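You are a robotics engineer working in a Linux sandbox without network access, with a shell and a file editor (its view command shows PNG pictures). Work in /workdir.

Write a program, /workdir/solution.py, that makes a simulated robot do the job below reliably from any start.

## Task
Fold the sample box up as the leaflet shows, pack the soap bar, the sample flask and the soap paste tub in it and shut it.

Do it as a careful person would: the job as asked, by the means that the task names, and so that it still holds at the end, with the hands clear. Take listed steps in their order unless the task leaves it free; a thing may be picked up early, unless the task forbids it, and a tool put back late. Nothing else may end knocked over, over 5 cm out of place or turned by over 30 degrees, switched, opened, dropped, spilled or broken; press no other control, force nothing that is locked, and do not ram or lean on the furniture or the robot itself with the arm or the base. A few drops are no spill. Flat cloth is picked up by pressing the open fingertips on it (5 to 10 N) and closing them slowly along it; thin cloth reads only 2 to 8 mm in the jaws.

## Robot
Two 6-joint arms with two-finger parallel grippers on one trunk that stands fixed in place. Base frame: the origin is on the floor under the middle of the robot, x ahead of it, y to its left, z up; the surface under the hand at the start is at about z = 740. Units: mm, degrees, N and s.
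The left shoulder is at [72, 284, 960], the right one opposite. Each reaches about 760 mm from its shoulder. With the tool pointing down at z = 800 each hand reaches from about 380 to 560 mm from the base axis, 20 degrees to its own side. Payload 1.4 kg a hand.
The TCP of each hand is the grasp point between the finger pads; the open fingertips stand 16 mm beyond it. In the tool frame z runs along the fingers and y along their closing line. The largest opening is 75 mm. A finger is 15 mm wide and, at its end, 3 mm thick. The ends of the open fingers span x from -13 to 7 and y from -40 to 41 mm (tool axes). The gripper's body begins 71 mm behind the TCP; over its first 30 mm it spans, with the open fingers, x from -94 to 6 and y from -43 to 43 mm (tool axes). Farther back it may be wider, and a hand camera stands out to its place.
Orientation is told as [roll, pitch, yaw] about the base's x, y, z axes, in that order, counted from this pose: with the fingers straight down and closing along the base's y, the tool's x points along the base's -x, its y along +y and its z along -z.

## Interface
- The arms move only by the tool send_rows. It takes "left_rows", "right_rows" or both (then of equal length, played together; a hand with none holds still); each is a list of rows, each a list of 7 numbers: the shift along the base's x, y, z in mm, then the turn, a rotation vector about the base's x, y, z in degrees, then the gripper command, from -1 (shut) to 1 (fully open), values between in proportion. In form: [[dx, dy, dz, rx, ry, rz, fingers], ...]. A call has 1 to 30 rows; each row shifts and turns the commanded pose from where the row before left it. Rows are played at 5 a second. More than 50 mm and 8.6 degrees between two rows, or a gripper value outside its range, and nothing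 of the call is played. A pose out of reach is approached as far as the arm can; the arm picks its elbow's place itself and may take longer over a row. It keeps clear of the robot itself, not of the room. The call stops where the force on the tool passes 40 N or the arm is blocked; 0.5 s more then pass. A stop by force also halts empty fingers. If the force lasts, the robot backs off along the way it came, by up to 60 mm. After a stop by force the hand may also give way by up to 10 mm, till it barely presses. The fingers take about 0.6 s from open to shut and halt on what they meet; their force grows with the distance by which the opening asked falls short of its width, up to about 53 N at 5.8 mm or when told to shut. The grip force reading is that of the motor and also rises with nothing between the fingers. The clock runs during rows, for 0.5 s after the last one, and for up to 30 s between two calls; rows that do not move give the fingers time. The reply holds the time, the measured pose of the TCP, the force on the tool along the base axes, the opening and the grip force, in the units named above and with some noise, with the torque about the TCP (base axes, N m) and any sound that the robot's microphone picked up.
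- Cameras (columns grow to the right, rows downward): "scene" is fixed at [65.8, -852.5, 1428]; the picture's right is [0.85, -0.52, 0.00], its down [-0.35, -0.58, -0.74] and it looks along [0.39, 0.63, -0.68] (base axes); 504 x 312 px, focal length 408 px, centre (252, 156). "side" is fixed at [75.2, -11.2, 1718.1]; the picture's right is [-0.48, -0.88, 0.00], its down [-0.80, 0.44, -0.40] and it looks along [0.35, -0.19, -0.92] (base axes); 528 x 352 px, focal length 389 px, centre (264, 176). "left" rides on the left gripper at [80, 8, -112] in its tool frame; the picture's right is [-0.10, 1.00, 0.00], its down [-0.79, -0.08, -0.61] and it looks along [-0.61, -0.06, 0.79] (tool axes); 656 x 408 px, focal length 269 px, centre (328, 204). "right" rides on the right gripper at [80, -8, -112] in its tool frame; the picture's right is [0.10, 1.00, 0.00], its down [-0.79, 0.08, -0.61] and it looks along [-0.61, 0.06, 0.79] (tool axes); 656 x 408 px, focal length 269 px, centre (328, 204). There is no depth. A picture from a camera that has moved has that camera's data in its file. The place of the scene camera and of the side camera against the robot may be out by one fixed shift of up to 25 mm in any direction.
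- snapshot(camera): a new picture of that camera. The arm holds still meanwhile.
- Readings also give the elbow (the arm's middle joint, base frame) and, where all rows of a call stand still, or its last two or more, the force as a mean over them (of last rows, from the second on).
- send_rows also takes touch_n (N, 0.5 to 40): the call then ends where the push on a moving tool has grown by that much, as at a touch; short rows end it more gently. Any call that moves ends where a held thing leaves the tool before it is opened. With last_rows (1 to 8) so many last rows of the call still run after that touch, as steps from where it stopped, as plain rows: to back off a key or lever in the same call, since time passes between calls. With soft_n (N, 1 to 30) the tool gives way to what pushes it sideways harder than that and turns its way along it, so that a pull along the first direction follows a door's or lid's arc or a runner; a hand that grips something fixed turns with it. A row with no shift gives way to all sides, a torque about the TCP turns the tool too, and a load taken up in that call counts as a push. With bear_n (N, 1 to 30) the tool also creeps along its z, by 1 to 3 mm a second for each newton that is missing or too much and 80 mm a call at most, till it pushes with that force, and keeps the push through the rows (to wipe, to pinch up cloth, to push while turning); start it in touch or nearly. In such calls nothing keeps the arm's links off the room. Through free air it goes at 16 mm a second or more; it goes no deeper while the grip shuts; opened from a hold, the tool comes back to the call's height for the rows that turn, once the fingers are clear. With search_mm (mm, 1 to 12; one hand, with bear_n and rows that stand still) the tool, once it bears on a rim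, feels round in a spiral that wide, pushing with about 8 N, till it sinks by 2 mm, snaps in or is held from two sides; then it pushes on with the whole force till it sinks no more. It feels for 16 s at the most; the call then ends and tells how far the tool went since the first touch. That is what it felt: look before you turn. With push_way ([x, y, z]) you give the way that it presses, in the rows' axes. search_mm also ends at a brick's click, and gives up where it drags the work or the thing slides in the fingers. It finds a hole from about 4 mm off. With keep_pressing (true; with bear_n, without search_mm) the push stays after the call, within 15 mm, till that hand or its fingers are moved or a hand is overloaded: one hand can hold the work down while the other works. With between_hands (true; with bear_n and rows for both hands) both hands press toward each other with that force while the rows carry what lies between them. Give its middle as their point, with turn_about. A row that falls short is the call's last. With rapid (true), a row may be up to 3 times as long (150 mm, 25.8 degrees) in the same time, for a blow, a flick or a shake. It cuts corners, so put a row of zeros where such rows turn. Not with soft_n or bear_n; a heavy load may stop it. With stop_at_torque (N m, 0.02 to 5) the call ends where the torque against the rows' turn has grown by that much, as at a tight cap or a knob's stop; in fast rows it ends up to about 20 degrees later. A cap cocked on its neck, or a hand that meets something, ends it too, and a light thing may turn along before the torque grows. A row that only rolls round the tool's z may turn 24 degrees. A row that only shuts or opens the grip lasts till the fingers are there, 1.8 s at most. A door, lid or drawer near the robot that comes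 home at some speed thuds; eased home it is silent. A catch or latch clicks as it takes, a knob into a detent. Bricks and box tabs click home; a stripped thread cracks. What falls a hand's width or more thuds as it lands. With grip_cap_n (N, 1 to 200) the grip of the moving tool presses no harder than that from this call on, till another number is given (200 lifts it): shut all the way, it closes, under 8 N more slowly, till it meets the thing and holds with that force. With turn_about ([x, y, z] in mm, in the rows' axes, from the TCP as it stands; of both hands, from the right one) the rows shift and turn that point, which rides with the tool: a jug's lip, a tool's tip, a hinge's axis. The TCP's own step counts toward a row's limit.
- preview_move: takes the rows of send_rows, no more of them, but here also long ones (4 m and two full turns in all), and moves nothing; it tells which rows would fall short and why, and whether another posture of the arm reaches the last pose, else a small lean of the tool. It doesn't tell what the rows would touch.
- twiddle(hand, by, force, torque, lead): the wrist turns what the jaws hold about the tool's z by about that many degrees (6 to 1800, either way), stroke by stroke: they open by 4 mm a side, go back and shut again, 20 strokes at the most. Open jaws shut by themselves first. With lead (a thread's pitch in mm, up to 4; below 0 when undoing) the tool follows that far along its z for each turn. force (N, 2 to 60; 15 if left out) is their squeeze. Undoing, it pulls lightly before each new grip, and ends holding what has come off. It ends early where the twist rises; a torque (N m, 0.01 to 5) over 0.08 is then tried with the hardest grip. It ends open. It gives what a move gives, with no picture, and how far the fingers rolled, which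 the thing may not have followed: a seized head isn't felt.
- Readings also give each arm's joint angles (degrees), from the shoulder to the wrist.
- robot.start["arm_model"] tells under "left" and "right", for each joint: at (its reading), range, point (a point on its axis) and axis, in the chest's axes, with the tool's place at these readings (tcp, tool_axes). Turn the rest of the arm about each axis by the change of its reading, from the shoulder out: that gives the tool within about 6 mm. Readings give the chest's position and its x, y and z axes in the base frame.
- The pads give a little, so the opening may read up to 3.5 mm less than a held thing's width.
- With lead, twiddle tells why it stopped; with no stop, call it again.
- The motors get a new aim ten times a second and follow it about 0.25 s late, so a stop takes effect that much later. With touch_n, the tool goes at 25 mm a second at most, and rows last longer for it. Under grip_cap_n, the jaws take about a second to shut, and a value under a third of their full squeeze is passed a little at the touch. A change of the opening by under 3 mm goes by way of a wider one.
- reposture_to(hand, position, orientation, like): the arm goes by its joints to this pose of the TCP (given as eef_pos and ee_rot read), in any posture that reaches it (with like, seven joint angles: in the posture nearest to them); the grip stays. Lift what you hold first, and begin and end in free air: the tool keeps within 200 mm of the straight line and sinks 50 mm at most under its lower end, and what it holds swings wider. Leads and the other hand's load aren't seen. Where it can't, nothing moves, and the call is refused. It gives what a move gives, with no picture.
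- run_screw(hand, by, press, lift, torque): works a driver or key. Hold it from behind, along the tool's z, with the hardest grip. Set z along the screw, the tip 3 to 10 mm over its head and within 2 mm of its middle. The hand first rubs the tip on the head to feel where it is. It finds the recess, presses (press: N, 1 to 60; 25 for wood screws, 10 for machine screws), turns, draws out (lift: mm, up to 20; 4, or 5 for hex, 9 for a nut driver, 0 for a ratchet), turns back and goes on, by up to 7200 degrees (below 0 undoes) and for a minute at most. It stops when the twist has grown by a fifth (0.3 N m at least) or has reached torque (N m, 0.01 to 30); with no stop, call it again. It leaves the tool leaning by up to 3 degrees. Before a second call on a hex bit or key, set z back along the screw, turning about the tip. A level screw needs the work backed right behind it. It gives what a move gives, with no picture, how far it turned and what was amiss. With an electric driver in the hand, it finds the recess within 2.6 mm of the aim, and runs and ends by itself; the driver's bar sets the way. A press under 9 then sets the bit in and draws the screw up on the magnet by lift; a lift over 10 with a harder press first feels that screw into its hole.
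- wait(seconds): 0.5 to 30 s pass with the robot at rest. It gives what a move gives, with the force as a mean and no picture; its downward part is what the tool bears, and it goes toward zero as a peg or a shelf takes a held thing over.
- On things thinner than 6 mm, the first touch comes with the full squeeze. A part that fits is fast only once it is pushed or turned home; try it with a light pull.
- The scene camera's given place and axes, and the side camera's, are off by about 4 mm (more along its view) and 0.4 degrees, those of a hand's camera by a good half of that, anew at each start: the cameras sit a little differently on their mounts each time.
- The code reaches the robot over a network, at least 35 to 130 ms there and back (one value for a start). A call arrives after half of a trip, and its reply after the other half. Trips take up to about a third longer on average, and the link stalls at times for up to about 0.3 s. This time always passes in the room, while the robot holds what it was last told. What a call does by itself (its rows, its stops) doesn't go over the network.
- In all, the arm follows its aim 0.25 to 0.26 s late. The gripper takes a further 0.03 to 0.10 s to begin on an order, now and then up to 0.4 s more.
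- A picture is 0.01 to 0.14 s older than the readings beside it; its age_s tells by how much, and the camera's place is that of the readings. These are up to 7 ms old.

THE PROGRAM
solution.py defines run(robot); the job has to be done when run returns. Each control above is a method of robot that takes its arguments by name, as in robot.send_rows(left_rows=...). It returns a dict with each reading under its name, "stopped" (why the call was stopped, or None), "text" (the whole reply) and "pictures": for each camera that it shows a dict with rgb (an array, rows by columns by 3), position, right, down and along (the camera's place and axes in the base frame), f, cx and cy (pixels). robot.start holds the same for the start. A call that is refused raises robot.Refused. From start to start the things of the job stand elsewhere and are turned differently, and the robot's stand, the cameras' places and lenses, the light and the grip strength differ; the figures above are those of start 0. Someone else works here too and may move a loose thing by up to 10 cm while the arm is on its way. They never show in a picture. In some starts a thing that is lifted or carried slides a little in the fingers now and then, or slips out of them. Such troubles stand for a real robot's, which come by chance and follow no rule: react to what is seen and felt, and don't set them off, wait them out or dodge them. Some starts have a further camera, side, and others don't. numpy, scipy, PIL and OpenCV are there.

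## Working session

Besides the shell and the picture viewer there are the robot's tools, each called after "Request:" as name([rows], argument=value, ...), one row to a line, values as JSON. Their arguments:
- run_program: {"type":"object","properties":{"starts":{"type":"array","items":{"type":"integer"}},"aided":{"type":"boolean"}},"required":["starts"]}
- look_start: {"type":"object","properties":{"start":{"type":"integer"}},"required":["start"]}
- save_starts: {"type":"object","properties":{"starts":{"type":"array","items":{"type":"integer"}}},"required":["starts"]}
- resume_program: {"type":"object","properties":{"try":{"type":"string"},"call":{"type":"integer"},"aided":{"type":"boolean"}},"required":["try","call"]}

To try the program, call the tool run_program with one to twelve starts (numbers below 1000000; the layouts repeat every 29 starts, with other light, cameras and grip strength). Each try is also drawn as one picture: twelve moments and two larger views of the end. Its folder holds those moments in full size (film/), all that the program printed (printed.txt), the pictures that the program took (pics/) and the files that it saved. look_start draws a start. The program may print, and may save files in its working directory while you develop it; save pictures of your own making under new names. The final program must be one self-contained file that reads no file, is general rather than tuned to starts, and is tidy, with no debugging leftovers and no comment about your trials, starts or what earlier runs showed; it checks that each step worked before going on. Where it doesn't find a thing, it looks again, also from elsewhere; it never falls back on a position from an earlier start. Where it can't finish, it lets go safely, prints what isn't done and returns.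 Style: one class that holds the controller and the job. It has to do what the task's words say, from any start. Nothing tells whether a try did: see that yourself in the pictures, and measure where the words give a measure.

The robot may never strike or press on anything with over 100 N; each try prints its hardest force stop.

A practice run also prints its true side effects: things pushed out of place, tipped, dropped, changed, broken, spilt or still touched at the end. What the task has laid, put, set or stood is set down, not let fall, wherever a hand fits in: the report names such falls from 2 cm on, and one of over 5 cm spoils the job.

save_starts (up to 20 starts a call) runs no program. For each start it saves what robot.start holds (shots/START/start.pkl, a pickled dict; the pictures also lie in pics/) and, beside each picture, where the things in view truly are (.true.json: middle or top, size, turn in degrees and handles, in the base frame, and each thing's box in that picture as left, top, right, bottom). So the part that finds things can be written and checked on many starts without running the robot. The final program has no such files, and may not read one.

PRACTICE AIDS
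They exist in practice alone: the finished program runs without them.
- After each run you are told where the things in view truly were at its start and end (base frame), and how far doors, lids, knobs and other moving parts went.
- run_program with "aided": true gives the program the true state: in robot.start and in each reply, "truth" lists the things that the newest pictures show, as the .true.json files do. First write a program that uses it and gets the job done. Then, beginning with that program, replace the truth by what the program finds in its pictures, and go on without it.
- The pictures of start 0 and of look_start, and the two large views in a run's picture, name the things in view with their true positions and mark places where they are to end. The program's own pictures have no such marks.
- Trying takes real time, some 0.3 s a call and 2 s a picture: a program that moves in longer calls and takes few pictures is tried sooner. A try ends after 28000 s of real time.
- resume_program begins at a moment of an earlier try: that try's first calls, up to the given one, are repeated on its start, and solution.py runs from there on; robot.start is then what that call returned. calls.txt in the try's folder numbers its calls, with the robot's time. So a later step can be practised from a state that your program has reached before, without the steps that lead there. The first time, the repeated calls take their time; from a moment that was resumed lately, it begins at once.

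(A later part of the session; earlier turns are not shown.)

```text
truly, parts that move: sample box left back ear turns from 90 (shut) to 0 (open) degrees: 0 at the start, -5.3 to 150.7 on the way, 89.6 at the end; sample box back wall turns from 90 (shut) to 0 (open) degrees: -0 at the start, -1.3 to 90.5 on the way, 87.6 at the end; sample box left lid wing turns from 90 (shut) to 0 (open) degrees: 0 at the start, 0 to 158.3 on the way, 93.1 at the end; sample box inner wall turns from 90 (shut) to 0 (open) degrees: 0 at the start, 0 to 125.3 on the way, 93.8 at the end; sample box left side turns from 90 (shut) to 0 (open) degrees: 0 at the start, 0 to 138.1 on the way, 89.6 at the end; sample box lid turns from 90 (shut) to 0 (open) degrees: 0 at the start, -0.7 to 94.4 on the way, 94.4 at the end; sample box wall top turns from 90 (shut) to 0 (open) degrees: -0 at the start, -5.1 to 87.5 on the way, 85.3 at the end; sample box front wall turns from 90 (shut) to 0 (open) degrees: -0 at the start, -3.1 to 90.6 on the way, 89.4 at the end
Could not fold the right side up: the card slipped out of the fingers
Could not fold the right side up: the card slipped out of the fingers
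Could not fold the left lid wing up: the card slipped out of the fingers
Could not fold the left lid wing up: the card slipped out of the fingers
The box is folded, packed and shut.

start 204: the program ran to its end; ended at 2599 s after 1076 calls; force stops 0; side effects: none; picture: runs/097_start204/film.png
truly, at the start (base frame, mm): sample box middle [328.0, 129.0, 741.0], turned 52.0 degrees; soap bar middle [562.0, -18.0, 751.0], turned -15.0 degrees; sample box inside top [327.0, 130.0, 743.0], turned 52.0 degrees; sample flask middle [517.0, -173.0, 750.0], turned 105.0 degrees; soap paste tub middle [625.0, 111.0, 750.0], turned 176.0 degrees; sample box back wall middle [244.0, 194.0, 741.0], turned to -0.0 degrees (shut 90.0, open 0.0); sample box left front ear middle [342.0, -28.0, 741.0], turned to -0.0 degrees (shut 90.0, open 0.0); sample box right back ear middle [316.0, 286.0, 741.0], turned to 0.0 degrees (shut 90.0, open 0.0); sample box left side middle [257.0, 37.0, 741.0], turned to 0.0 degrees (shut 90.0, open 0.0); sample box right side middle [400.0, 221.0, 741.0], turned to 0.0 degrees (shut 90.0, open 0.0); sample box left back ear middle [174.0, 102.0, 741.0], turned to 0.0 degrees (shut 90.0, open 0.0); sample box lid middle [165.0, 256.0, 741.0], turned to 0.0 degrees (shut 90.0, open 0.0); box folding leaflet middle [470.0, 357.0, 873.0], turned -45.0 degrees; sample box right lid wing middle [227.0, 342.0, 741.0], turned to 0.0 degrees (shut 90.0, open 0.0); sample box front wall middle [412.0, 64.0, 741.0], turned to -0.0 degrees (shut 90.0, open 0.0); sample box left lid wing middle [97.0, 174.0, 741.0], turned to 0.0 degrees (shut 90.0, open 0.0)
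truly, at the end (base frame, mm): sample box middle [348.0, 19.0, 741.0], turned 16.0 degrees; soap bar middle [386.0, 6.0, 754.0], turned 16.0 degrees; sample box inside top [347.0, 20.0, 743.0], turned 16.0 degrees; sample flask middle [335.0, 58.0, 753.0], turned 16.0 degrees; soap paste tub middle [313.0, -14.0, 753.0], turned 73.0 degrees; box folding leaflet middle [470.0, 357.0, 873.0], turned -45.0 degrees; sample box back wall middle [325.0, 98.0, 766.0], turned to 87.8 degrees (shut 90.0, open 0.0); sample box right back ear middle [388.0, 112.0, 766.0], turned to 89.4 degrees (shut 90.0, open 0.0); sample box left front ear middle [309.0, -74.0, 766.0], turned to 89.6 degrees (shut 90.0, open 0.0); sample box wall top middle [369.0, -57.0, 791.0], turned to 82.6 degrees (shut 90.0, open 0.0); sample box left back ear middle [264.0, 76.0, 766.0], turned to 89.4 degrees (shut 90.0, open 0.0); sample box front wall middle [370.0, -60.0, 766.0], turned to 89.5 degrees (shut 90.0, open 0.0); sample box inner wall middle [368.0, -53.0, 767.0], turned to 96.5 degrees (shut 90.0, open 0.0); sample box lid flap middle [367.0, -49.0, 764.0], turned to 85.2 degrees (shut 90.0, open 0.0); sample box lid middle [346.0, 25.0, 787.0], turned to 94.6 degrees (shut 90.0, open 0.0); sample box right front ear middle [429.0, -39.0, 766.0], turned to 89.6 degrees (shut 90.0, open 0.0)
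truly, parts that move: sample box back wall turns from 90 (shut) to 0 (open) degrees: -0 at the start, -2.3 to 90.5 on the way, 87.8 at the end; sample box left front ear turns from 90 (shut) to 0 (open) degrees: -0 at the start, -6.4 to 151 on the way, 89.6 at the end; sample box right back ear turns from 90 (shut) to 0 (open) degrees: 0 at the start, -8.5 to 149.3 on the way, 89.4 at the end; sample box left side turns from 90 (shut) to 0 (open) degrees: 0 at the start, 0 to 138.9 on the way, 89.6 at the end; sample box right side turns from 90 (shut) to 0 (open) degrees: 0 at the start, 0 to 140.1 on the way, 89.6 at the end; sample box left back ear turns from 90 (shut) to 0 (open) degrees: 0 at the start, -6.6 to 150.3 on the way, 89.4 at the end; sample box lid turns from 90 (shut) to 0 (open) degrees: 0 at the start, -5.1 to 94.6 on the way, 94.6 at the end; sample box right lid wing turns from 90 (shut) to 0 (open) degrees: 0 at the start, 0 to 162.4 on the way, 95.7 at the end
Could not crease the inner wall: the card slipped out of the fingers
The box is folded, packed and shut.

start 205: the program ran to its end; ended at 3501 s after 1483 calls; force stops 0; side effects: none; picture: runs/097_start205/film.png
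truly, at the start (base frame, mm): sample box middle [228.0, 268.0, 741.0], turned 85.0 degrees; soap bar middle [538.0, 206.0, 751.0], turned 174.0 degrees; sample box inside top [227.0, 269.0, 743.0], turned 85.0 degrees; sample flask middle [524.0, 420.0, 750.0], turned 126.0 degrees; soap paste tub middle [660.0, 253.0, 750.0], turned 60.0 degrees; sample box right front ear middle [346.0, 374.0, 741.0], turned to -0.0 degrees (shut 90.0, open 0.0); box folding leaflet middle [254.0, 585.0, 873.0], turned 0.0 degrees; sample box left front ear middle [325.0, 143.0, 741.0], turned to -0.0 degrees (shut 90.0, open 0.0); sample box right side middle [239.0, 384.0, 741.0], turned to 0.0 degrees (shut 90.0, open 0.0); sample box left side middle [218.0, 153.0, 741.0], turned to 0.0 degrees (shut 90.0, open 0.0); sample box front wall middle [334.0, 259.0, 741.0], turned to -0.0 degrees (shut 90.0, open 0.0); sample box wall top middle [362.0, 256.0, 741.0], turned to -0.0 degrees (shut 90.0, open 0.0); sample box inner wall middle [389.0, 254.0, 741.0], turned to -0.0 degrees (shut 90.0, open 0.0); sample box left back ear middle [112.0, 163.0, 741.0], turned to 0.0 degrees (shut 90.0, open 0.0); sample box right back ear middle [134.0, 394.0, 741.0], turned to 0.0 degrees (shut 90.0, open 0.0); sample box back wall middle [122.0, 278.0, 741.0], turned to -0.0 degrees (shut 90.0, open 0.0)
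truly, at the end (base frame, mm): sample box middle [352.0, 308.0, 741.0], turned -141.0 degrees; soap bar middle [315.0, 305.0, 754.0], turned -136.0 degrees; sample box inside top [353.0, 307.0, 743.0], turned -141.0 degrees; sample flask middle [366.0, 264.0, 753.0], turned -139.0 degrees; soap paste tub middle [371.0, 354.0, 753.0], turned -23.0 degrees; sample box wall top middle [302.0, 369.0, 791.0], turned to 86.0 degrees (shut 90.0, open 0.0); sample box lid middle [357.0, 303.0, 788.0], turned to 94.6 degrees (shut 90.0, open 0.0); sample box right front ear middle [254.0, 329.0, 766.0], turned to 89.6 degrees (shut 90.0, open 0.0); sample box inner wall middle [305.0, 366.0, 767.0], turned to 93.1 degrees (shut 90.0, open 0.0); sample box front wall middle [300.0, 371.0, 766.0], turned to 89.4 degrees (shut 90.0, open 0.0); sample box lid flap middle [308.0, 362.0, 764.0], turned to 85.1 degrees (shut 90.0, open 0.0); sample box right lid wing middle [290.0, 251.0, 769.0], turned to 97.4 degrees (shut 90.0, open 0.0); sample box right side middle [282.0, 250.0, 766.0], turned to 89.6 degrees (shut 90.0, open 0.0); sample box left front ear middle [351.0, 408.0, 766.0], turned to 89.6 degrees (shut 90.0, open 0.0); sample box left lid wing middle [421.0, 359.0, 769.0], turned to 93.7 degrees (shut 90.0, open 0.0); sample box left side middle [423.0, 367.0, 766.0], turned to 89.6 degrees (shut 90.0, open 0.0)
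truly, parts that move: sample box right front ear turns from 90 (shut) to 0 (open) degrees: -0 at the start, -7.2 to 146.6 on the way, 89.6 at the end; sample box left front ear turns from 90 (shut) to 0 (open) degrees: -0 at the start, -7.4 to 150.4 on the way, 89.6 at the end; sample box right side turns from 90 (shut) to 0 (open) degrees: 0 at the start, 0 to 139.6 on the way, 89.6 at the end; sample box left side turns from 90 (shut) to 0 (open) degrees: 0 at the start, 0 to 139.7 on the way, 89.6 at the end; sample box front wall turns from 90 (shut) to 0 (open) degrees: -0 at the start, -0.5 to 90.6 on the way, 89.4 at the end; sample box wall top turns from 90 (shut) to 0 (open) degrees: -0 at the start, -1.3 to 88.4 on the way, 86 at the end; sample box inner wall turns from 90 (shut) to 0 (open) degrees: -0 at the start, -0 to 125.4 on the way, 93.1 at the end; sample box left back ear turns from 90 (shut) to 0 (open) degrees: 0 at the start, -7.7 to 149.1 on the way, 89.4 at the end
Could not crease the inner wall: no arm can get at it
The box is folded, packed and shut.

start 206: the program ran to its end; ended at 2188 s after 923 calls; force stops 0; side effects: none; picture: runs/097_start206/film.png
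truly, at the start (base frame, mm): sample box middle [432.0, 201.0, 741.0], turned 22.0 degrees; soap bar middle [463.0, -67.0, 751.0], turned 164.0 degrees; sample box inside top [432.0, 202.0, 743.0], turned 22.0 degrees; sample flask middle [383.0, -172.0, 750.0], turned -1.0 degrees; soap paste tub middle [563.0, -175.0, 750.0], turned -31.0 degrees; sample box left side middle [324.0, 158.0, 741.0], turned to 0.0 degrees (shut 90.0, open 0.0); sample box left back ear middle [286.0, 256.0, 741.0], turned to 0.0 degrees (shut 90.0, open 0.0); sample box left front ear middle [364.0, 58.0, 741.0], turned to -0.0 degrees (shut 90.0, open 0.0); sample box back wall middle [393.0, 299.0, 741.0], turned to -0.0 degrees (shut 90.0, open 0.0); sample box front wall middle [471.0, 102.0, 741.0], turned to -0.0 degrees (shut 90.0, open 0.0); sample box left lid wing middle [257.0, 358.0, 741.0], turned to 0.0 degrees (shut 90.0, open 0.0); sample box wall top middle [481.0, 76.0, 741.0], turned to -0.0 degrees (shut 90.0, open 0.0); sample box inner wall middle [491.0, 50.0, 741.0], turned to -0.0 degrees (shut 90.0, open 0.0); sample box lid middle [356.0, 393.0, 741.0], turned to -0.0 degrees (shut 90.0, open 0.0); sample box right side middle [540.0, 243.0, 741.0], turned to 0.0 degrees (shut 90.0, open 0.0); sample box right back ear middle [501.0, 342.0, 741.0], turned to 0.0 degrees (shut 90.0, open 0.0)
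truly, at the end (base frame, mm): sample box middle [362.0, 167.0, 741.0], turned -11.0 degrees; soap bar middle [390.0, 146.0, 754.0], turned 169.0 degrees; sample box inside top [362.0, 169.0, 743.0], turned -11.0 degrees; sample flask middle [366.0, 212.0, 753.0], turned -10.0 degrees; soap paste tub middle [309.0, 159.0, 753.0], turned -32.0 degrees; sample box left back ear middle [313.0, 256.0, 766.0], turned to 89.6 degrees (shut 90.0, open 0.0); sample box back wall middle [377.0, 248.0, 766.0], turned to 87.6 degrees (shut 90.0, open 0.0); sample box left lid wing middle [280.0, 188.0, 769.0], turned to 97.4 degrees (shut 90.0, open 0.0); sample box lid middle [363.0, 174.0, 788.0], turned to 94.5 degrees (shut 90.0, open 0.0); sample box left side middle [272.0, 184.0, 766.0], turned to 89.6 degrees (shut 90.0, open 0.0); sample box right back ear middle [439.0, 232.0, 766.0], turned to 89.6 degrees (shut 90.0, open 0.0); refill can middle [530.0, -485.0, 823.0], turned -90.0 degrees; sample box wall top middle [347.0, 90.0, 791.0], turned to 85.1 degrees (shut 90.0, open 0.0); sample box left front ear middle [286.0, 102.0, 766.0], turned to 89.6 degrees (shut 90.0, open 0.0); sample box right lid wing middle [446.0, 156.0, 769.0], turned to 95.6 degrees (shut 90.0, open 0.0); sample box lid flap middle [349.0, 98.0, 765.0], turned to 85.3 degrees (shut 90.0, open 0.0)
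truly, parts that move: sample box left side turns from 90 (shut) to 0 (open) degrees: 0 at the start, 0 to 139.3 on the way, 89.6 at the end; sample box left back ear turns from 90 (shut) to 0 (open) degrees: 0 at the start, -6.8 to 150.8 on the way, 89.6 at the end; sample box left front ear turns from 90 (shut) to 0 (open) degrees: -0 at the start, -6.8 to 150.9 on the way, 89.6 at the end; sample box back wall turns from 90 (shut) to 0 (open) degrees: -0 at the start, -1.4 to 90.5 on the way, 87.6 at the end; sample box front wall turns from 90 (shut) to 0 (open) degrees: -0 at the start, -0.4 to 90.6 on the way, 89.4 at the end; sample box left lid wing turns from 90 (shut) to 0 (open) degrees: 0 at the start, 0 to 165.6 on the way, 97.4 at the end; sample box wall top turns from 90 (shut) to 0 (open) degrees: -0 at the start, -1.6 to 86.8 on the way, 85.1 at the end; sample box inner wall turns from 90 (shut) to 0 (open) degrees: -0 at the start, -0 to 126 on the way, 94.1 at the end
Could not fold the right side up: the card slipped out of the fingers
Could not pack the sample flask: it is not where it was
The box is folded, packed and shut.

start 207: the program ran to its end; ended at 2110 s after 882 calls; force stops 0; side effects: none; picture: runs/097_start207/film.png
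truly, at the start (base frame, mm): sample box middle [429.0, -103.0, 741.0], turned -19.0 degrees; soap bar middle [389.0, -431.0, 751.0], turned -106.0 degrees; sample box inside top [429.0, -102.0, 743.0], turned -19.0 degrees; sample flask middle [642.0, -351.0, 750.0], turned -21.0 degrees; soap paste tub middle [586.0, -465.0, 750.0], turned 20.0 degrees; sample box left side middle [319.0, -67.0, 741.0], turned to 0.0 degrees (shut 90.0, open 0.0); sample box left back ear middle [352.0, 34.0, 741.0], turned to 0.0 degrees (shut 90.0, open 0.0); sample box left front ear middle [285.0, -168.0, 741.0], turned to -0.0 degrees (shut 90.0, open 0.0); sample box inner wall middle [377.0, -257.0, 741.0], turned to 0.0 degrees (shut 90.0, open 0.0); sample box back wall middle [462.0, -3.0, 741.0], turned to -0.0 degrees (shut 90.0, open 0.0); sample box left lid wing middle [395.0, 130.0, 741.0], turned to 0.0 degrees (shut 90.0, open 0.0); sample box wall top middle [386.0, -231.0, 741.0], turned to -0.0 degrees (shut 90.0, open 0.0); sample box front wall middle [395.0, -204.0, 741.0], turned to -0.0 degrees (shut 90.0, open 0.0); sample box lid middle [495.0, 93.0, 741.0], turned to 0.0 degrees (shut 90.0, open 0.0); sample box right front ear middle [505.0, -242.0, 741.0], turned to -0.0 degrees (shut 90.0, open 0.0); sample box right side middle [539.0, -140.0, 741.0], turned to 0.0 degrees (shut 90.0, open 0.0)
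truly, at the end (base frame, mm): sample box middle [388.0, -158.0, 741.0], turned 0.0 degrees; soap bar middle [417.0, -180.0, 754.0], turned 179.0 degrees; sample box inside top [388.0, -156.0, 743.0], turned 0.0 degrees; sample flask middle [385.0, -115.0, 753.0], turned -1.0 degrees; soap paste tub middle [338.0, -184.0, 753.0], turned 18.0 degrees; sample box wall top middle [388.0, -237.0, 791.0], turned to 81.5 degrees (shut 90.0, open 0.0); sample box front wall middle [388.0, -240.0, 766.0], turned to 89.5 degrees (shut 90.0, open 0.0); sample box inner wall middle [388.0, -233.0, 767.0], turned to 97.5 degrees (shut 90.0, open 0.0); sample box lid flap middle [388.0, -228.0, 766.0], turned to 85.8 degrees (shut 90.0, open 0.0); sample box left lid wing middle [302.0, -154.0, 770.0], turned to 91.2 degrees (shut 90.0, open 0.0); sample box left side middle [297.0, -158.0, 766.0], turned to 89.5 degrees (shut 90.0, open 0.0); sample box lid middle [388.0, -151.0, 788.0], turned to 93.9 degrees (shut 90.0, open 0.0); sample box right front ear middle [451.0, -237.0, 766.0], turned to 89.6 degrees (shut 90.0, open 0.0); sample box right lid wing middle [473.0, -154.0, 770.0], turned to 97.2 degrees (shut 90.0, open 0.0); sample box left back ear middle [324.0, -80.0, 766.0], turned to 89.5 degrees (shut 90.0, open 0.0); sample box right side middle [480.0, -158.0, 766.0], turned to 89.5 degrees (shut 90.0, open 0.0)
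truly, parts that move: sample box left side turns from 90 (shut) to 0 (open) degrees: 0 at the start, 0 to 139 on the way, 89.5 at the end; sample box left back ear turns from 90 (shut) to 0 (open) degrees: 0 at the start, -6.8 to 150.8 on the way, 89.5 at the end; sample box left front ear turns from 90 (shut) to 0 (open) degrees: -0 at the start, -6.6 to 149.9 on the way, 89.6 at the end; sample box inner wall turns from 90 (shut) to 0 (open) degrees: 0 at the start, 0 to 125.5 on the way, 97.5 at the end; sample box back wall turns from 90 (shut) to 0 (open) degrees: -0 at the start, -1.6 to 90.5 on the way, 87.6 at the end; sample box left lid wing turns from 90 (shut) to 0 (open) degrees: 0 at the start, 0 to 154.4 on the way, 91.2 at the end; sample box wall top turns from 90 (shut) to 0 (open) degrees: -0 at the start, -1.2 to 82.9 on the way, 81.5 at the end; sample box front wall turns from 90 (shut) to 0 (open) degrees: -0 at the start, -0.6 to 90.6 on the way, 89.5 at the end
The box is folded, packed and shut.

start 208: the program ran to its end; ended at 2131 s after 827 calls; force stops 0; side effects: none; picture: runs/097_start208/film.png
truly, at the start (base frame, mm): sample box middle [457.0, -90.0, 741.0], turned 2.0 degrees; soap bar middle [541.0, -378.0, 751.0], turned -41.0 degrees; sample box inside top [457.0, -88.0, 743.0], turned 2.0 degrees; sample flask middle [384.0, -492.0, 750.0], turned 165.0 degrees; soap paste tub middle [654.0, -486.0, 750.0], turned -129.0 degrees; sample box left back ear middle [337.0, 11.0, 741.0], turned to 0.0 degrees (shut 90.0, open 0.0); sample box left side middle [341.0, -95.0, 741.0], turned to 0.0 degrees (shut 90.0, open 0.0); sample box left lid wing middle [343.0, 116.0, 741.0], turned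 to 0.0 degrees (shut 90.0, open 0.0); sample box back wall middle [453.0, 16.0, 741.0], turned to -0.0 degrees (shut 90.0, open 0.0); sample box left front ear middle [345.0, -202.0, 741.0], turned to -0.0 degrees (shut 90.0, open 0.0); sample box lid middle [449.0, 117.0, 741.0], turned to 0.0 degrees (shut 90.0, open 0.0); sample box front wall middle [461.0, -196.0, 741.0], turned to -0.0 degrees (shut 90.0, open 0.0); sample box wall top middle [462.0, -224.0, 741.0], turned to -0.0 degrees (shut 90.0, open 0.0); sample box inner wall middle [463.0, -251.0, 741.0], turned to 0.0 degrees (shut 90.0, open 0.0); sample box lid flap middle [445.0, 214.0, 741.0], turned to 0.0 degrees (shut 90.0, open 0.0); sample box right back ear middle [569.0, 20.0, 741.0], turned to 0.0 degrees (shut 90.0, open 0.0)
truly, at the end (base frame, mm): sample box middle [426.0, 19.0, 741.0], turned -19.0 degrees; soap bar middle [389.0, 15.0, 754.0], turned -15.0 degrees; sample box inside top [427.0, 20.0, 743.0], turned -19.0 degrees; sample flask middle [440.0, 59.0, 753.0], turned 161.0 degrees; soap paste tub middle [456.0, -17.0, 753.0], turned -112.0 degrees; sample box left back ear middle [392.0, 114.0, 766.0], turned to 89.5 degrees (shut 90.0, open 0.0); sample box wall top middle [400.0, -55.0, 791.0], turned to 87.3 degrees (shut 90.0, open 0.0); sample box left lid wing middle [347.0, 52.0, 769.0], turned to 95.4 degrees (shut 90.0, open 0.0); sample box left side middle [340.0, 49.0, 766.0], turned to 89.6 degrees (shut 90.0, open 0.0); sample box back wall middle [454.0, 97.0, 766.0], turned to 87.6 degrees (shut 90.0, open 0.0); sample box front wall middle [399.0, -58.0, 766.0], turned to 89.4 degrees (shut 90.0, open 0.0); sample box left front ear middle [341.0, -34.0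, 766.0], turned to 89.6 degrees (shut 90.0, open 0.0); sample box inner wall middle [401.0, -52.0, 767.0], turned to 91.9 degrees (shut 90.0, open 0.0); sample box lid flap middle [403.0, -47.0, 765.0], turned to 85.2 degrees (shut 90.0, open 0.0); sample box right front ear middle [459.0, -76.0, 766.0], turned to 89.6 degrees (shut 90.0, open 0.0); sample box lid middle [429.0, 25.0, 788.0], turned to 94.6 degrees (shut 90.0, open 0.0)
truly, parts that move: sample box left back ear turns from 90 (shut) to 0 (open) degrees: 0 at the start, -7.6 to 150.9 on the way, 89.5 at the end; sample box left side turns from 90 (shut) to 0 (open) degrees: 0 at the start, 0 to 139.7 on the way, 89.6 at the end; sample box left lid wing turns from 90 (shut) to 0 (open) degrees: 0 at the start, 0 to 161.5 on the way, 95.4 at the end; sample box back wall turns from 90 (shut) to 0 (open) degrees: -0 at the start, -3.3 to 90.5 on the way, 87.6 at the end; sample box left front ear turns from 90 (shut) to 0 (open) degrees: -0 at the start, -7.3 to 150.4 on the way, 89.6 at the end; sample box lid turns from 90 (shut) to 0 (open) degrees: 0 at the start, -2.2 to 94.6 on the way, 94.6 at the end; sample box front wall turns from 90 (shut) to 0 (open) degrees: -0 at the start, -1.6 to 90.6 on the way, 89.4 at the end; sample box wall top turns from 90 (shut) to 0 (open) degrees: -0 at the start, -3.7 to 89.1 on the way, 87.3 at the end
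Could not fold the right front ear in: the card is not between the fingers
The box is folded, packed and shut.

start 209: the program ran to its end; ended at 2677 s after 946 calls; force stops 0; side effects: none; picture: runs/097_start209/film.png
truly, at the start (base frame, mm): sample box middle [421.0, 28.0, 741.0], turned 46.0 degrees; soap bar middle [612.0, -209.0, 751.0], turned 79.0 degrees; sample box inside top [420.0, 30.0, 743.0], turned 46.0 degrees; sample flask middle [637.0, -32.0, 750.0], turned -75.0 degrees; soap paste tub middle [725.0, -109.0, 750.0], turned 119.0 degrees; sample box left back ear middle [264.0, 19.0, 741.0], turned to 0.0 degrees (shut 90.0, open 0.0); sample box left lid wing middle [196.0, 99.0, 741.0], turned to 0.0 degrees (shut 90.0, open 0.0); sample box back wall middle [345.0, 102.0, 741.0], turned to -0.0 degrees (shut 90.0, open 0.0); sample box lid middle [272.0, 173.0, 741.0], turned to 0.0 degrees (shut 90.0, open 0.0); sample box left side middle [340.0, -55.0, 741.0], turned to 0.0 degrees (shut 90.0, open 0.0); sample box left front ear middle [417.0, -130.0, 741.0], turned to -0.0 degrees (shut 90.0, open 0.0); sample box lid flap middle [203.0, 240.0, 741.0], turned to 0.0 degrees (shut 90.0, open 0.0); sample box right lid wing middle [344.0, 251.0, 741.0], turned to 0.0 degrees (shut 90.0, open 0.0); sample box right back ear middle [426.0, 185.0, 741.0], turned to 0.0 degrees (shut 90.0, open 0.0); sample box right side middle [502.0, 112.0, 741.0], turned to 0.0 degrees (shut 90.0, open 0.0); sample box front wall middle [497.0, -46.0, 741.0], turned to -0.0 degrees (shut 90.0, open 0.0)
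truly, at the end (base frame, mm): sample box middle [373.0, 129.0, 741.0], turned -154.0 degrees; soap bar middle [337.0, 129.0, 754.0], turned 26.0 degrees; sample box inside top [374.0, 127.0, 743.0], turned -154.0 degrees; sample flask middle [405.0, 100.0, 753.0], turned 29.0 degrees; soap paste tub middle [725.0, -109.0, 750.0], turned 119.0 degrees; sample box wall top middle [339.0, 199.0, 791.0], turned to 82.7 degrees (shut 90.0, open 0.0); sample box front wall middle [337.0, 202.0, 766.0], turned to 89.5 degrees (shut 90.0, open 0.0); sample box inner wall middle [340.0, 196.0, 767.0], turned to 96.4 degrees (shut 90.0, open 0.0); sample box left front ear middle [395.0, 227.0, 767.0], turned to 89.6 degrees (shut 90.0, open 0.0); sample box right front ear middle [283.0, 172.0, 766.0], turned to 89.6 degrees (shut 90.0, open 0.0); sample box right lid wing middle [380.0, -81.0, 811.0], turned to 93.8 degrees (shut 90.0, open 0.0); sample box lid flap middle [491.0, -112.0, 843.0], turned to 60.3 degrees (shut 90.0, open 0.0); sample box left side middle [456.0, 169.0, 766.0], turned to 88.8 degrees (shut 90.0, open 0.0); sample box right side middle [291.0, 89.0, 766.0], turned to 89.1 degrees (shut 90.0, open 0.0); box folding leaflet middle [598.0, 297.0, 873.0], turned -44.0 degrees; sample box lid middle [460.0, -48.0, 793.0], turned to -0.6 degrees (shut 90.0, open 0.0)
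truly, parts that move: sample box left back ear turns from 90 (shut) to 0 (open) degrees: 0 at the start, -7.3 to 150.5 on the way, 88.8 at the end; sample box left lid wing turns from 90 (shut) to 0 (open) degrees: 0 at the start, 0 to 154.6 on the way, 92.3 at the end; sample box back wall turns from 90 (shut) to 0 (open) degrees: -0 at the start, -1.9 to 60 on the way, 24.3 at the end; sample box lid turns from 90 (shut) to 0 (open) degrees: 0 at the start, -1.3 to 6.5 on the way, -0.6 at the end; sample box left side turns from 90 (shut) to 0 (open) degrees: 0 at the start, 0 to 139.5 on the way, 88.8 at the end; sample box left front ear turns from 90 (shut) to 0 (open) degrees: -0 at the start, -7 to 150.9 on the way, 89.6 at the end; sample box lid flap turns from 90 (shut) to 0 (open) degrees: 0 at the start, 0 to 103.1 on the way, 60.3 at the end; sample box right lid wing turns from 90 (shut) to 0 (open) degrees: 0 at the start, 0 to 156.9 on the way, 93.8 at the end
Could not pack the soap paste tub: no arm can get at it
Could not pack the soap paste tub: no arm can get at it
Could not pack the soap paste tub: no arm can get at it
Could not pack the soap paste tub: no arm can get at it
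Could not pack the soap paste tub: no arm can get at it
Could not pack the soap paste tub: no arm can get at it
Could not pack the soap paste tub: no arm can get at it
Could not pack the soap paste tub: no arm can get at it
Could not pack the soap paste tub: no arm can get at it
Not done: pack the soap paste tub; shut the lid

start 210: the program ran to its end; ended at 2516 s after 1059 calls; force stops 0; side effects: none; picture: runs/097_start210/film.png
truly, at the start (base frame, mm): sample box middle [360.0, 25.0, 741.0], turned 54.0 degrees; soap bar middle [569.0, -195.0, 751.0], turned 43.0 degrees; sample box inside top [359.0, 26.0, 743.0], turned 54.0 degrees; sample flask middle [681.0, -124.0, 750.0], turned -165.0 degrees; soap paste tub middle [586.0, -77.0, 750.0], turned 100.0 degrees; sample box left front ear middle [379.0, -132.0, 741.0], turned to -0.0 degrees (shut 90.0, open 0.0); sample box left side middle [292.0, -69.0, 741.0], turned to 0.0 degrees (shut 90.0, open 0.0); sample box back wall middle [274.0, 87.0, 741.0], turned to -0.0 degrees (shut 90.0, open 0.0); sample box front wall middle [446.0, -38.0, 741.0], turned to -0.0 degrees (shut 90.0, open 0.0); sample box wall top middle [469.0, -54.0, 741.0], turned to -0.0 degrees (shut 90.0, open 0.0); sample box inner wall middle [491.0, -70.0, 741.0], turned to -0.0 degrees (shut 90.0, open 0.0); sample box lid middle [192.0, 146.0, 741.0], turned to 0.0 degrees (shut 90.0, open 0.0); sample box right back ear middle [343.0, 181.0, 741.0], turned to 0.0 degrees (shut 90.0, open 0.0); sample box left back ear middle [206.0, -7.0, 741.0], turned to 0.0 degrees (shut 90.0, open 0.0); sample box right lid wing middle [252.0, 234.0, 741.0], turned to 0.0 degrees (shut 90.0, open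 0.0); sample box left lid wing middle [128.0, 63.0, 741.0], turned to 0.0 degrees (shut 90.0, open 0.0)
truly, at the end (base frame, mm): sample box middle [505.0, -110.0, 741.0], turned 51.0 degrees; soap bar middle [498.0, -149.0, 754.0], turned 51.0 degrees; sample box inside top [503.0, -109.0, 743.0], turned 51.0 degrees; sample flask middle [470.0, -84.0, 753.0], turned -129.0 degrees; soap paste tub middle [549.0, -92.0, 753.0], turned 126.0 degrees; box folding leaflet middle [533.0, 297.0, 873.0], turned -44.0 degrees; sample box left side middle [448.0, -182.0, 766.0], turned to 89.6 degrees (shut 90.0, open 0.0); sample box left lid wing middle [447.0, -175.0, 769.0], turned to 89.4 degrees (shut 90.0, open 0.0); sample box left back ear middle [403.0, -111.0, 766.0], turned to 89.5 degrees (shut 90.0, open 0.0); sample box left front ear middle [527.0, -208.0, 766.0], turned to 89.6 degrees (shut 90.0, open 0.0); sample box lid middle [499.0, -106.0, 788.0], turned to 94.4 degrees (shut 90.0, open 0.0); sample box wall top middle [566.0, -159.0, 791.0], turned to 84.1 degrees (shut 90.0, open 0.0); sample box back wall middle [440.0, -58.0, 766.0], turned to 87.6 degrees (shut 90.0, open 0.0); sample box inner wall middle [563.0, -157.0, 767.0], turned to 95.0 degrees (shut 90.0, open 0.0); sample box lid flap middle [560.0, -154.0, 765.0], turned to 85.4 degrees (shut 90.0, open 0.0); sample box front wall middle [569.0, -161.0, 766.0], turned to 89.4 degrees (shut 90.0, open 0.0)
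truly, parts that move: sample box left front ear turns from 90 (shut) to 0 (open) degrees: -0 at the start, -6 to 150.7 on the way, 89.6 at the end; sample box left side turns from 90 (shut) to 0 (open) degrees: 0 at the start, 0 to 138.7 on the way, 89.6 at the end; sample box back wall turns from 90 (shut) to 0 (open) degrees: -0 at the start, -3.1 to 90.5 on the way, 87.6 at the end; sample box front wall turns from 90 (shut) to 0 (open) degrees: -0 at the start, -0.6 to 90.7 on the way, 89.4 at the end; sample box wall top turns from 90 (shut) to 0 (open) degrees: -0 at the start, -0.7 to 84.4 on the way, 84.1 at the end; sample box inner wall turns from 90 (shut) to 0 (open) degrees: -0 at the start, -0 to 122.4 on the way, 95 at the end; sample box lid turns from 90 (shut) to 0 (open) degrees: 0 at the start, -2.2 to 94.4 on the way, 94.4 at the end; sample box right back ear turns from 90 (shut) to 0 (open) degrees: 0 at the start, -8.4 to 149.7 on the way, 89.7 at the end
The box is folded, packed and shut.

start 211: the program ran to its end; ended at 2797 s after 1185 calls; force stops 1, the hardest at 40 N; side effects: none; picture: runs/097_start211/film.png
truly, at the start (base frame, mm): sample box middle [257.0, 110.0, 741.0], turned 48.0 degrees; soap bar middle [430.0, -91.0, 751.0], turned 51.0 degrees; sample box inside top [255.0, 111.0, 743.0], turned 48.0 degrees; sample flask middle [559.0, -25.0, 750.0], turned -19.0 degrees; soap paste tub middle [659.0, 131.0, 750.0], turned 115.0 degrees; box folding leaflet middle [476.0, 354.0, 873.0], turned -46.0 degrees; sample box right side middle [335.0, 196.0, 741.0], turned to 0.0 degrees (shut 90.0, open 0.0); sample box right back ear middle [257.0, 267.0, 741.0], turned to 0.0 degrees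 (shut 90.0, open 0.0); sample box left front ear middle [258.0, -48.0, 741.0], turned to -0.0 degrees (shut 90.0, open 0.0); sample box right front ear middle [414.0, 124.0, 741.0], turned to -0.0 degrees (shut 90.0, open 0.0); sample box inner wall middle [376.0, 2.0, 741.0], turned to -0.0 degrees (shut 90.0, open 0.0); sample box wall top middle [356.0, 20.0, 741.0], turned to -0.0 degrees (shut 90.0, open 0.0); sample box front wall middle [335.0, 39.0, 741.0], turned to -0.0 degrees (shut 90.0, open 0.0); sample box back wall middle [178.0, 182.0, 741.0], turned to -0.0 degrees (shut 90.0, open 0.0); sample box right lid wing middle [172.0, 330.0, 741.0], turned to 0.0 degrees (shut 90.0, open 0.0); sample box left side middle [178.0, 24.0, 741.0], turned to -0.0 degrees (shut 90.0, open 0.0)
truly, at the end (base frame, mm): sample box middle [374.0, -7.0, 741.0], turned 16.0 degrees; soap bar middle [348.0, -31.0, 754.0], turned 15.0 degrees; sample box inside top [373.0, -5.0, 743.0], turned 16.0 degrees; sample flask middle [354.0, 37.0, 753.0], turned 15.0 degrees; soap paste tub middle [414.0, -14.0, 753.0], turned 105.0 degrees; box folding leaflet middle [476.0, 357.0, 873.0], turned -45.0 degrees; sample box left front ear middle [335.0, -99.0, 766.0], turned to 89.6 degrees (shut 90.0, open 0.0); sample box wall top middle [395.0, -82.0, 791.0], turned to 83.1 degrees (shut 90.0, open 0.0); sample box front wall middle [396.0, -85.0, 766.0], turned to 89.5 degrees (shut 90.0, open 0.0); sample box inner wall middle [394.0, -79.0, 767.0], turned to 96.0 degrees (shut 90.0, open 0.0); sample box back wall middle [351.0, 73.0, 766.0], turned to 87.6 degrees (shut 90.0, open 0.0); sample box lid flap middle [393.0, -74.0, 764.0], turned to 85.2 degrees (shut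 90.0, open 0.0); sample box left back ear middle [291.0, 52.0, 766.0], turned to 89.4 degrees (shut 90.0, open 0.0); sample box right back ear middle [414.0, 86.0, 766.0], turned to 89.7 degrees (shut 90.0, open 0.0); sample box left side middle [285.0, -31.0, 766.0], turned to 89.6 degrees (shut 90.0, open 0.0); sample box left lid wing middle [291.0, -25.0, 769.0], turned to 96.4 degrees (shut 90.0, open 0.0)
truly, parts that move: sample box right side turns from 90 (shut) to 0 (open) degrees: 0 at the start, 0 to 139.3 on the way, 89.6 at the end; sample box right back ear turns from 90 (shut) to 0 (open) degrees: 0 at the start, -6.9 to 149.3 on the way, 89.7 at the end; sample box left front ear turns from 90 (shut) to 0 (open) degrees: -0 at the start, -7.2 to 151.3 on the way, 89.6 at the end; sample box right front ear turns from 90 (shut) to 0 (open) degrees: -0 at the start, -6.8 to 148 on the way, 89.6 at the end; sample box inner wall turns from 90 (shut) to 0 (open) degrees: -0 at the start, -0.1 to 128.3 on the way, 96 at the end; sample box wall top turns from 90 (shut) to 0 (open) degrees: -0 at the start, -5.5 to 85.9 on the way, 83.1 at the end; sample box front wall turns from 90 (shut) to 0 (open) degrees: -0 at the start, -3.3 to 90.7 on the way, 89.5 at the end; sample box back wall turns from 90 (shut) to 0 (open) degrees: -0 at the start, -1.6 to 90.5 on the way, 87.6 at the end
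The box is folded, packed and shut.

start 212: the program ran to its end; ended at 2437 s after 1020 calls; force stops 0; side effects: none; picture: runs/097_start212/film.png
truly, at the start (base frame, mm): sample box middle [380.0, 97.0, 741.0], turned 25.0 degrees; soap bar middle [559.0, -159.0, 751.0], turned -24.0 degrees; sample box inside top [380.0, 98.0, 743.0], turned 25.0 degrees; sample flask middle [644.0, 64.0, 750.0], turned 64.0 degrees; soap paste tub middle [722.0, -128.0, 750.0], turned 40.0 degrees; sample box left side middle [275.0, 47.0, 741.0], turned to 0.0 degrees (shut 90.0, open 0.0); sample box back wall middle [335.0, 193.0, 741.0], turned to -0.0 degrees (shut 90.0, open 0.0); sample box left back ear middle [231.0, 143.0, 741.0], turned to 0.0 degrees (shut 90.0, open 0.0); sample box front wall middle [425.0, 0.0, 741.0], turned to -0.0 degrees (shut 90.0, open 0.0); sample box left front ear middle [321.0, -50.0, 741.0], turned to -0.0 degrees (shut 90.0, open 0.0); sample box lid middle [293.0, 284.0, 741.0], turned to 0.0 degrees (shut 90.0, open 0.0); sample box left lid wing middle [195.0, 242.0, 741.0], turned to 0.0 degrees (shut 90.0, open 0.0); sample box right side middle [486.0, 146.0, 741.0], turned to 0.0 degrees (shut 90.0, open 0.0); sample box right back ear middle [441.0, 241.0, 741.0], turned to 0.0 degrees (shut 90.0, open 0.0); sample box wall top middle [437.0, -25.0, 741.0], turned to -0.0 degrees (shut 90.0, open 0.0); sample box inner wall middle [449.0, -50.0, 741.0], turned to 0.0 degrees (shut 90.0, open 0.0)
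truly, at the end (base frame, mm): sample box middle [368.0, 153.0, 741.0], turned -175.0 degrees; soap bar middle [397.0, 173.0, 754.0], turned 4.0 degrees; sample box inside top [368.0, 151.0, 743.0], turned -175.0 degrees; sample flask middle [384.0, 109.0, 753.0], turned 5.0 degrees; soap paste tub middle [322.0, 167.0, 753.0], turned 45.0 degrees; sample box wall top middle [362.0, 231.0, 791.0], turned to 87.6 degrees (shut 90.0, open 0.0); sample box right front ear middle [299.0, 226.0, 766.0], turned to 89.6 degrees (shut 90.0, open 0.0); sample box front wall middle [361.0, 235.0, 766.0], turned to 89.4 degrees (shut 90.0, open 0.0); sample box inner wall middle [362.0, 227.0, 767.0], turned to 91.6 degrees (shut 90.0, open 0.0); sample box lid flap middle [362.0, 223.0, 764.0], turned to 84.8 degrees (shut 90.0, open 0.0); sample box left front ear middle [424.0, 236.0, 766.0], turned to 89.6 degrees (shut 90.0, open 0.0); sample box lid middle [369.0, 146.0, 787.0], turned to 94.9 degrees (shut 90.0, open 0.0); box folding leaflet middle [538.0, 378.0, 873.0], turned -47.0 degrees; sample box right side middle [277.0, 145.0, 766.0], turned to 89.7 degrees (shut 90.0, open 0.0); sample box right lid wing middle [283.0, 141.0, 768.0], turned to 94.7 degrees (shut 90.0, open 0.0); sample box left lid wing middle [454.0, 155.0, 768.0], turned to 94.4 degrees (shut 90.0, open 0.0)
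truly, parts that move: sample box left side turns from 90 (shut) to 0 (open) degrees: 0 at the start, 0 to 139.9 on the way, 89.7 at the end; sample box back wall turns from 90 (shut) to 0 (open) degrees: -0 at the start, -2 to 90.5 on the way, 87.6 at the end; sample box left back ear turns from 90 (shut) to 0 (open) degrees: 0 at the start, -8.1 to 149.9 on the way, 89.4 at the end; sample box front wall turns from 90 (shut) to 0 (open) degrees: -0 at the start, -0.4 to 90.6 on the way, 89.4 at the end; sample box left front ear turns from 90 (shut) to 0 (open) degrees: -0 at the start, -7.8 to 150.7 on the way, 89.6 at the end; sample box lid turns from 90 (shut) to 0 (open) degrees: 0 at the start, -2.5 to 94.9 on the way, 94.9 at the end; sample box left lid wing turns from 90 (shut) to 0 (open) degrees: 0 at the start, 0 to 161.1 on the way, 94.4 at the end; sample box right side turns from 90 (shut) to 0 (open) degrees: 0 at the start, 0 to 140.6 on the way, 89.7 at the end
Could not crease the inner wall: the card slipped out of the fingers
The box is folded, packed and shut.
```

```bash
cd /workdir; ls runs | tail -15; ls runs/097_start203 runs/097_start203/film; cat runs/097_start209/printed.txt | tail -40; cmp solution.py runs/097_start201/solution.py && echo same
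```

```text
096_start76
096_start85
096_start97
097_start201
097_start202
097_start203
097_start204
097_start205
097_start206
097_start207
097_start208
097_start209
097_start210
097_start211
097_start212
runs/097_start203:
calls.txt
film
film.png
pics
printed.txt
solution.py

runs/097_start203/film:
00_0s.png
01_81s.png
02_222s.png
03_394s.png
04_712s.png
05_910s.png
06_1251s.png
07_1566s.png
08_1759s.png
09_1881s.png
10_2140s.png
11_2297s.png
Could not pack the soap paste tub: no arm can get at it
Could not pack the soap paste tub: no arm can get at it
Could not pack the soap paste tub: no arm can get at it
Could not pack the soap paste tub: no arm can get at it
Could not pack the soap paste tub: no arm can get at it
Could not pack the soap paste tub: no arm can get at it
Could not pack the soap paste tub: no arm can get at it
Could not pack the soap paste tub: no arm can get at it
Could not pack the soap paste tub: no arm can get at it
Not done: pack the soap paste tub; shut the lid
same
```

```bash
cd /workdir; ls src dev; ls runs/097_start203/pics | tail -30; cat runs/097_start203/printed.txt | tail
```

```text
dev:
a1.py
a2.py
a3.py
a4.py
a5.py
a6.py
a7.py
a8.py
a9.py
all.py
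ang.py
arms.py
arms2.py
arms3.py
arms4.py
b1.py
blk.py
build.py
d1.py
devtail.py
dry.py
e1.py
e10.py
e11.py
e2.py
e3.py
e4.py
e5.py
e6.py
e7.py
e8.py
e9.py
ears.py
f0.py
f1.py
f2.py
f3.py
f4.py
f5.py
f6.py
f7.py
fing.py
fing2.py
fit0.py
flow.py
fr.py
front_across.txt
front_face.txt
front_tilt.txt
fs
g1.py
g2.py
g3.py
geo0.py
h1.py
h2.py
h3.py
h4.py
h5.py
h6.py
h7.py
h8.py
k
kin.py
kin0.py
l
l1.py
lay.py
lib.py
lib0.py
lift2.py
lifts.py
mont.py
mv.py
old_stick.txt
pics.py
pl.py
s1.py
s2.py
s3.py
s4.py
s5.py
s6.py
src_ctx10a
src_ctx11a
src_ctx12a
src_ctx3
src_ctx5
src_ctx7
src_ctx8
src_ctx9a
src_ctx9b
src_optA
st
sub.py
sum.py
tables.pkl
tk
true.pkl
tuck.py
v.py
v1.py
v2.py
v3.py
v4.py
v5.py
v6.py
vdata.py
z.py

src:
00_head.py
03_vision.py
04_box.py
04s_samples.py
05_strokes.py
08_class.py
10_motion.py
20_calib.py
25_track.py
30_plan.py
40_fold.py
45_front.py
47_pack.py
48_lid.py
60_job.py
90_run.py
859_right.json
859_right.png
862_right.json
862_right.png
884_scene.json
884_scene.png
886_left.json
886_left.png
889_right.json
889_right.png
892_right.json
892_right.png
895_right.json
895_right.png
921_scene.json
921_scene.png
923_left.json
923_left.png
926_left.json
926_left.png
929_left.json
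929_left.png
944_scene.json
944_scene.png
981_scene.json
981_scene.png
983_right.json
983_right.png
986_left.json
986_left.png
Could not fold the right side up: the card slipped out of the fingers
Could not fold the right side up: the card slipped out of the fingers
Could not fold the left lid wing up: the card slipped out of the fingers
Could not fold the left lid wing up: the card slipped out of the fingers
The box is folded, packed and shut.
```

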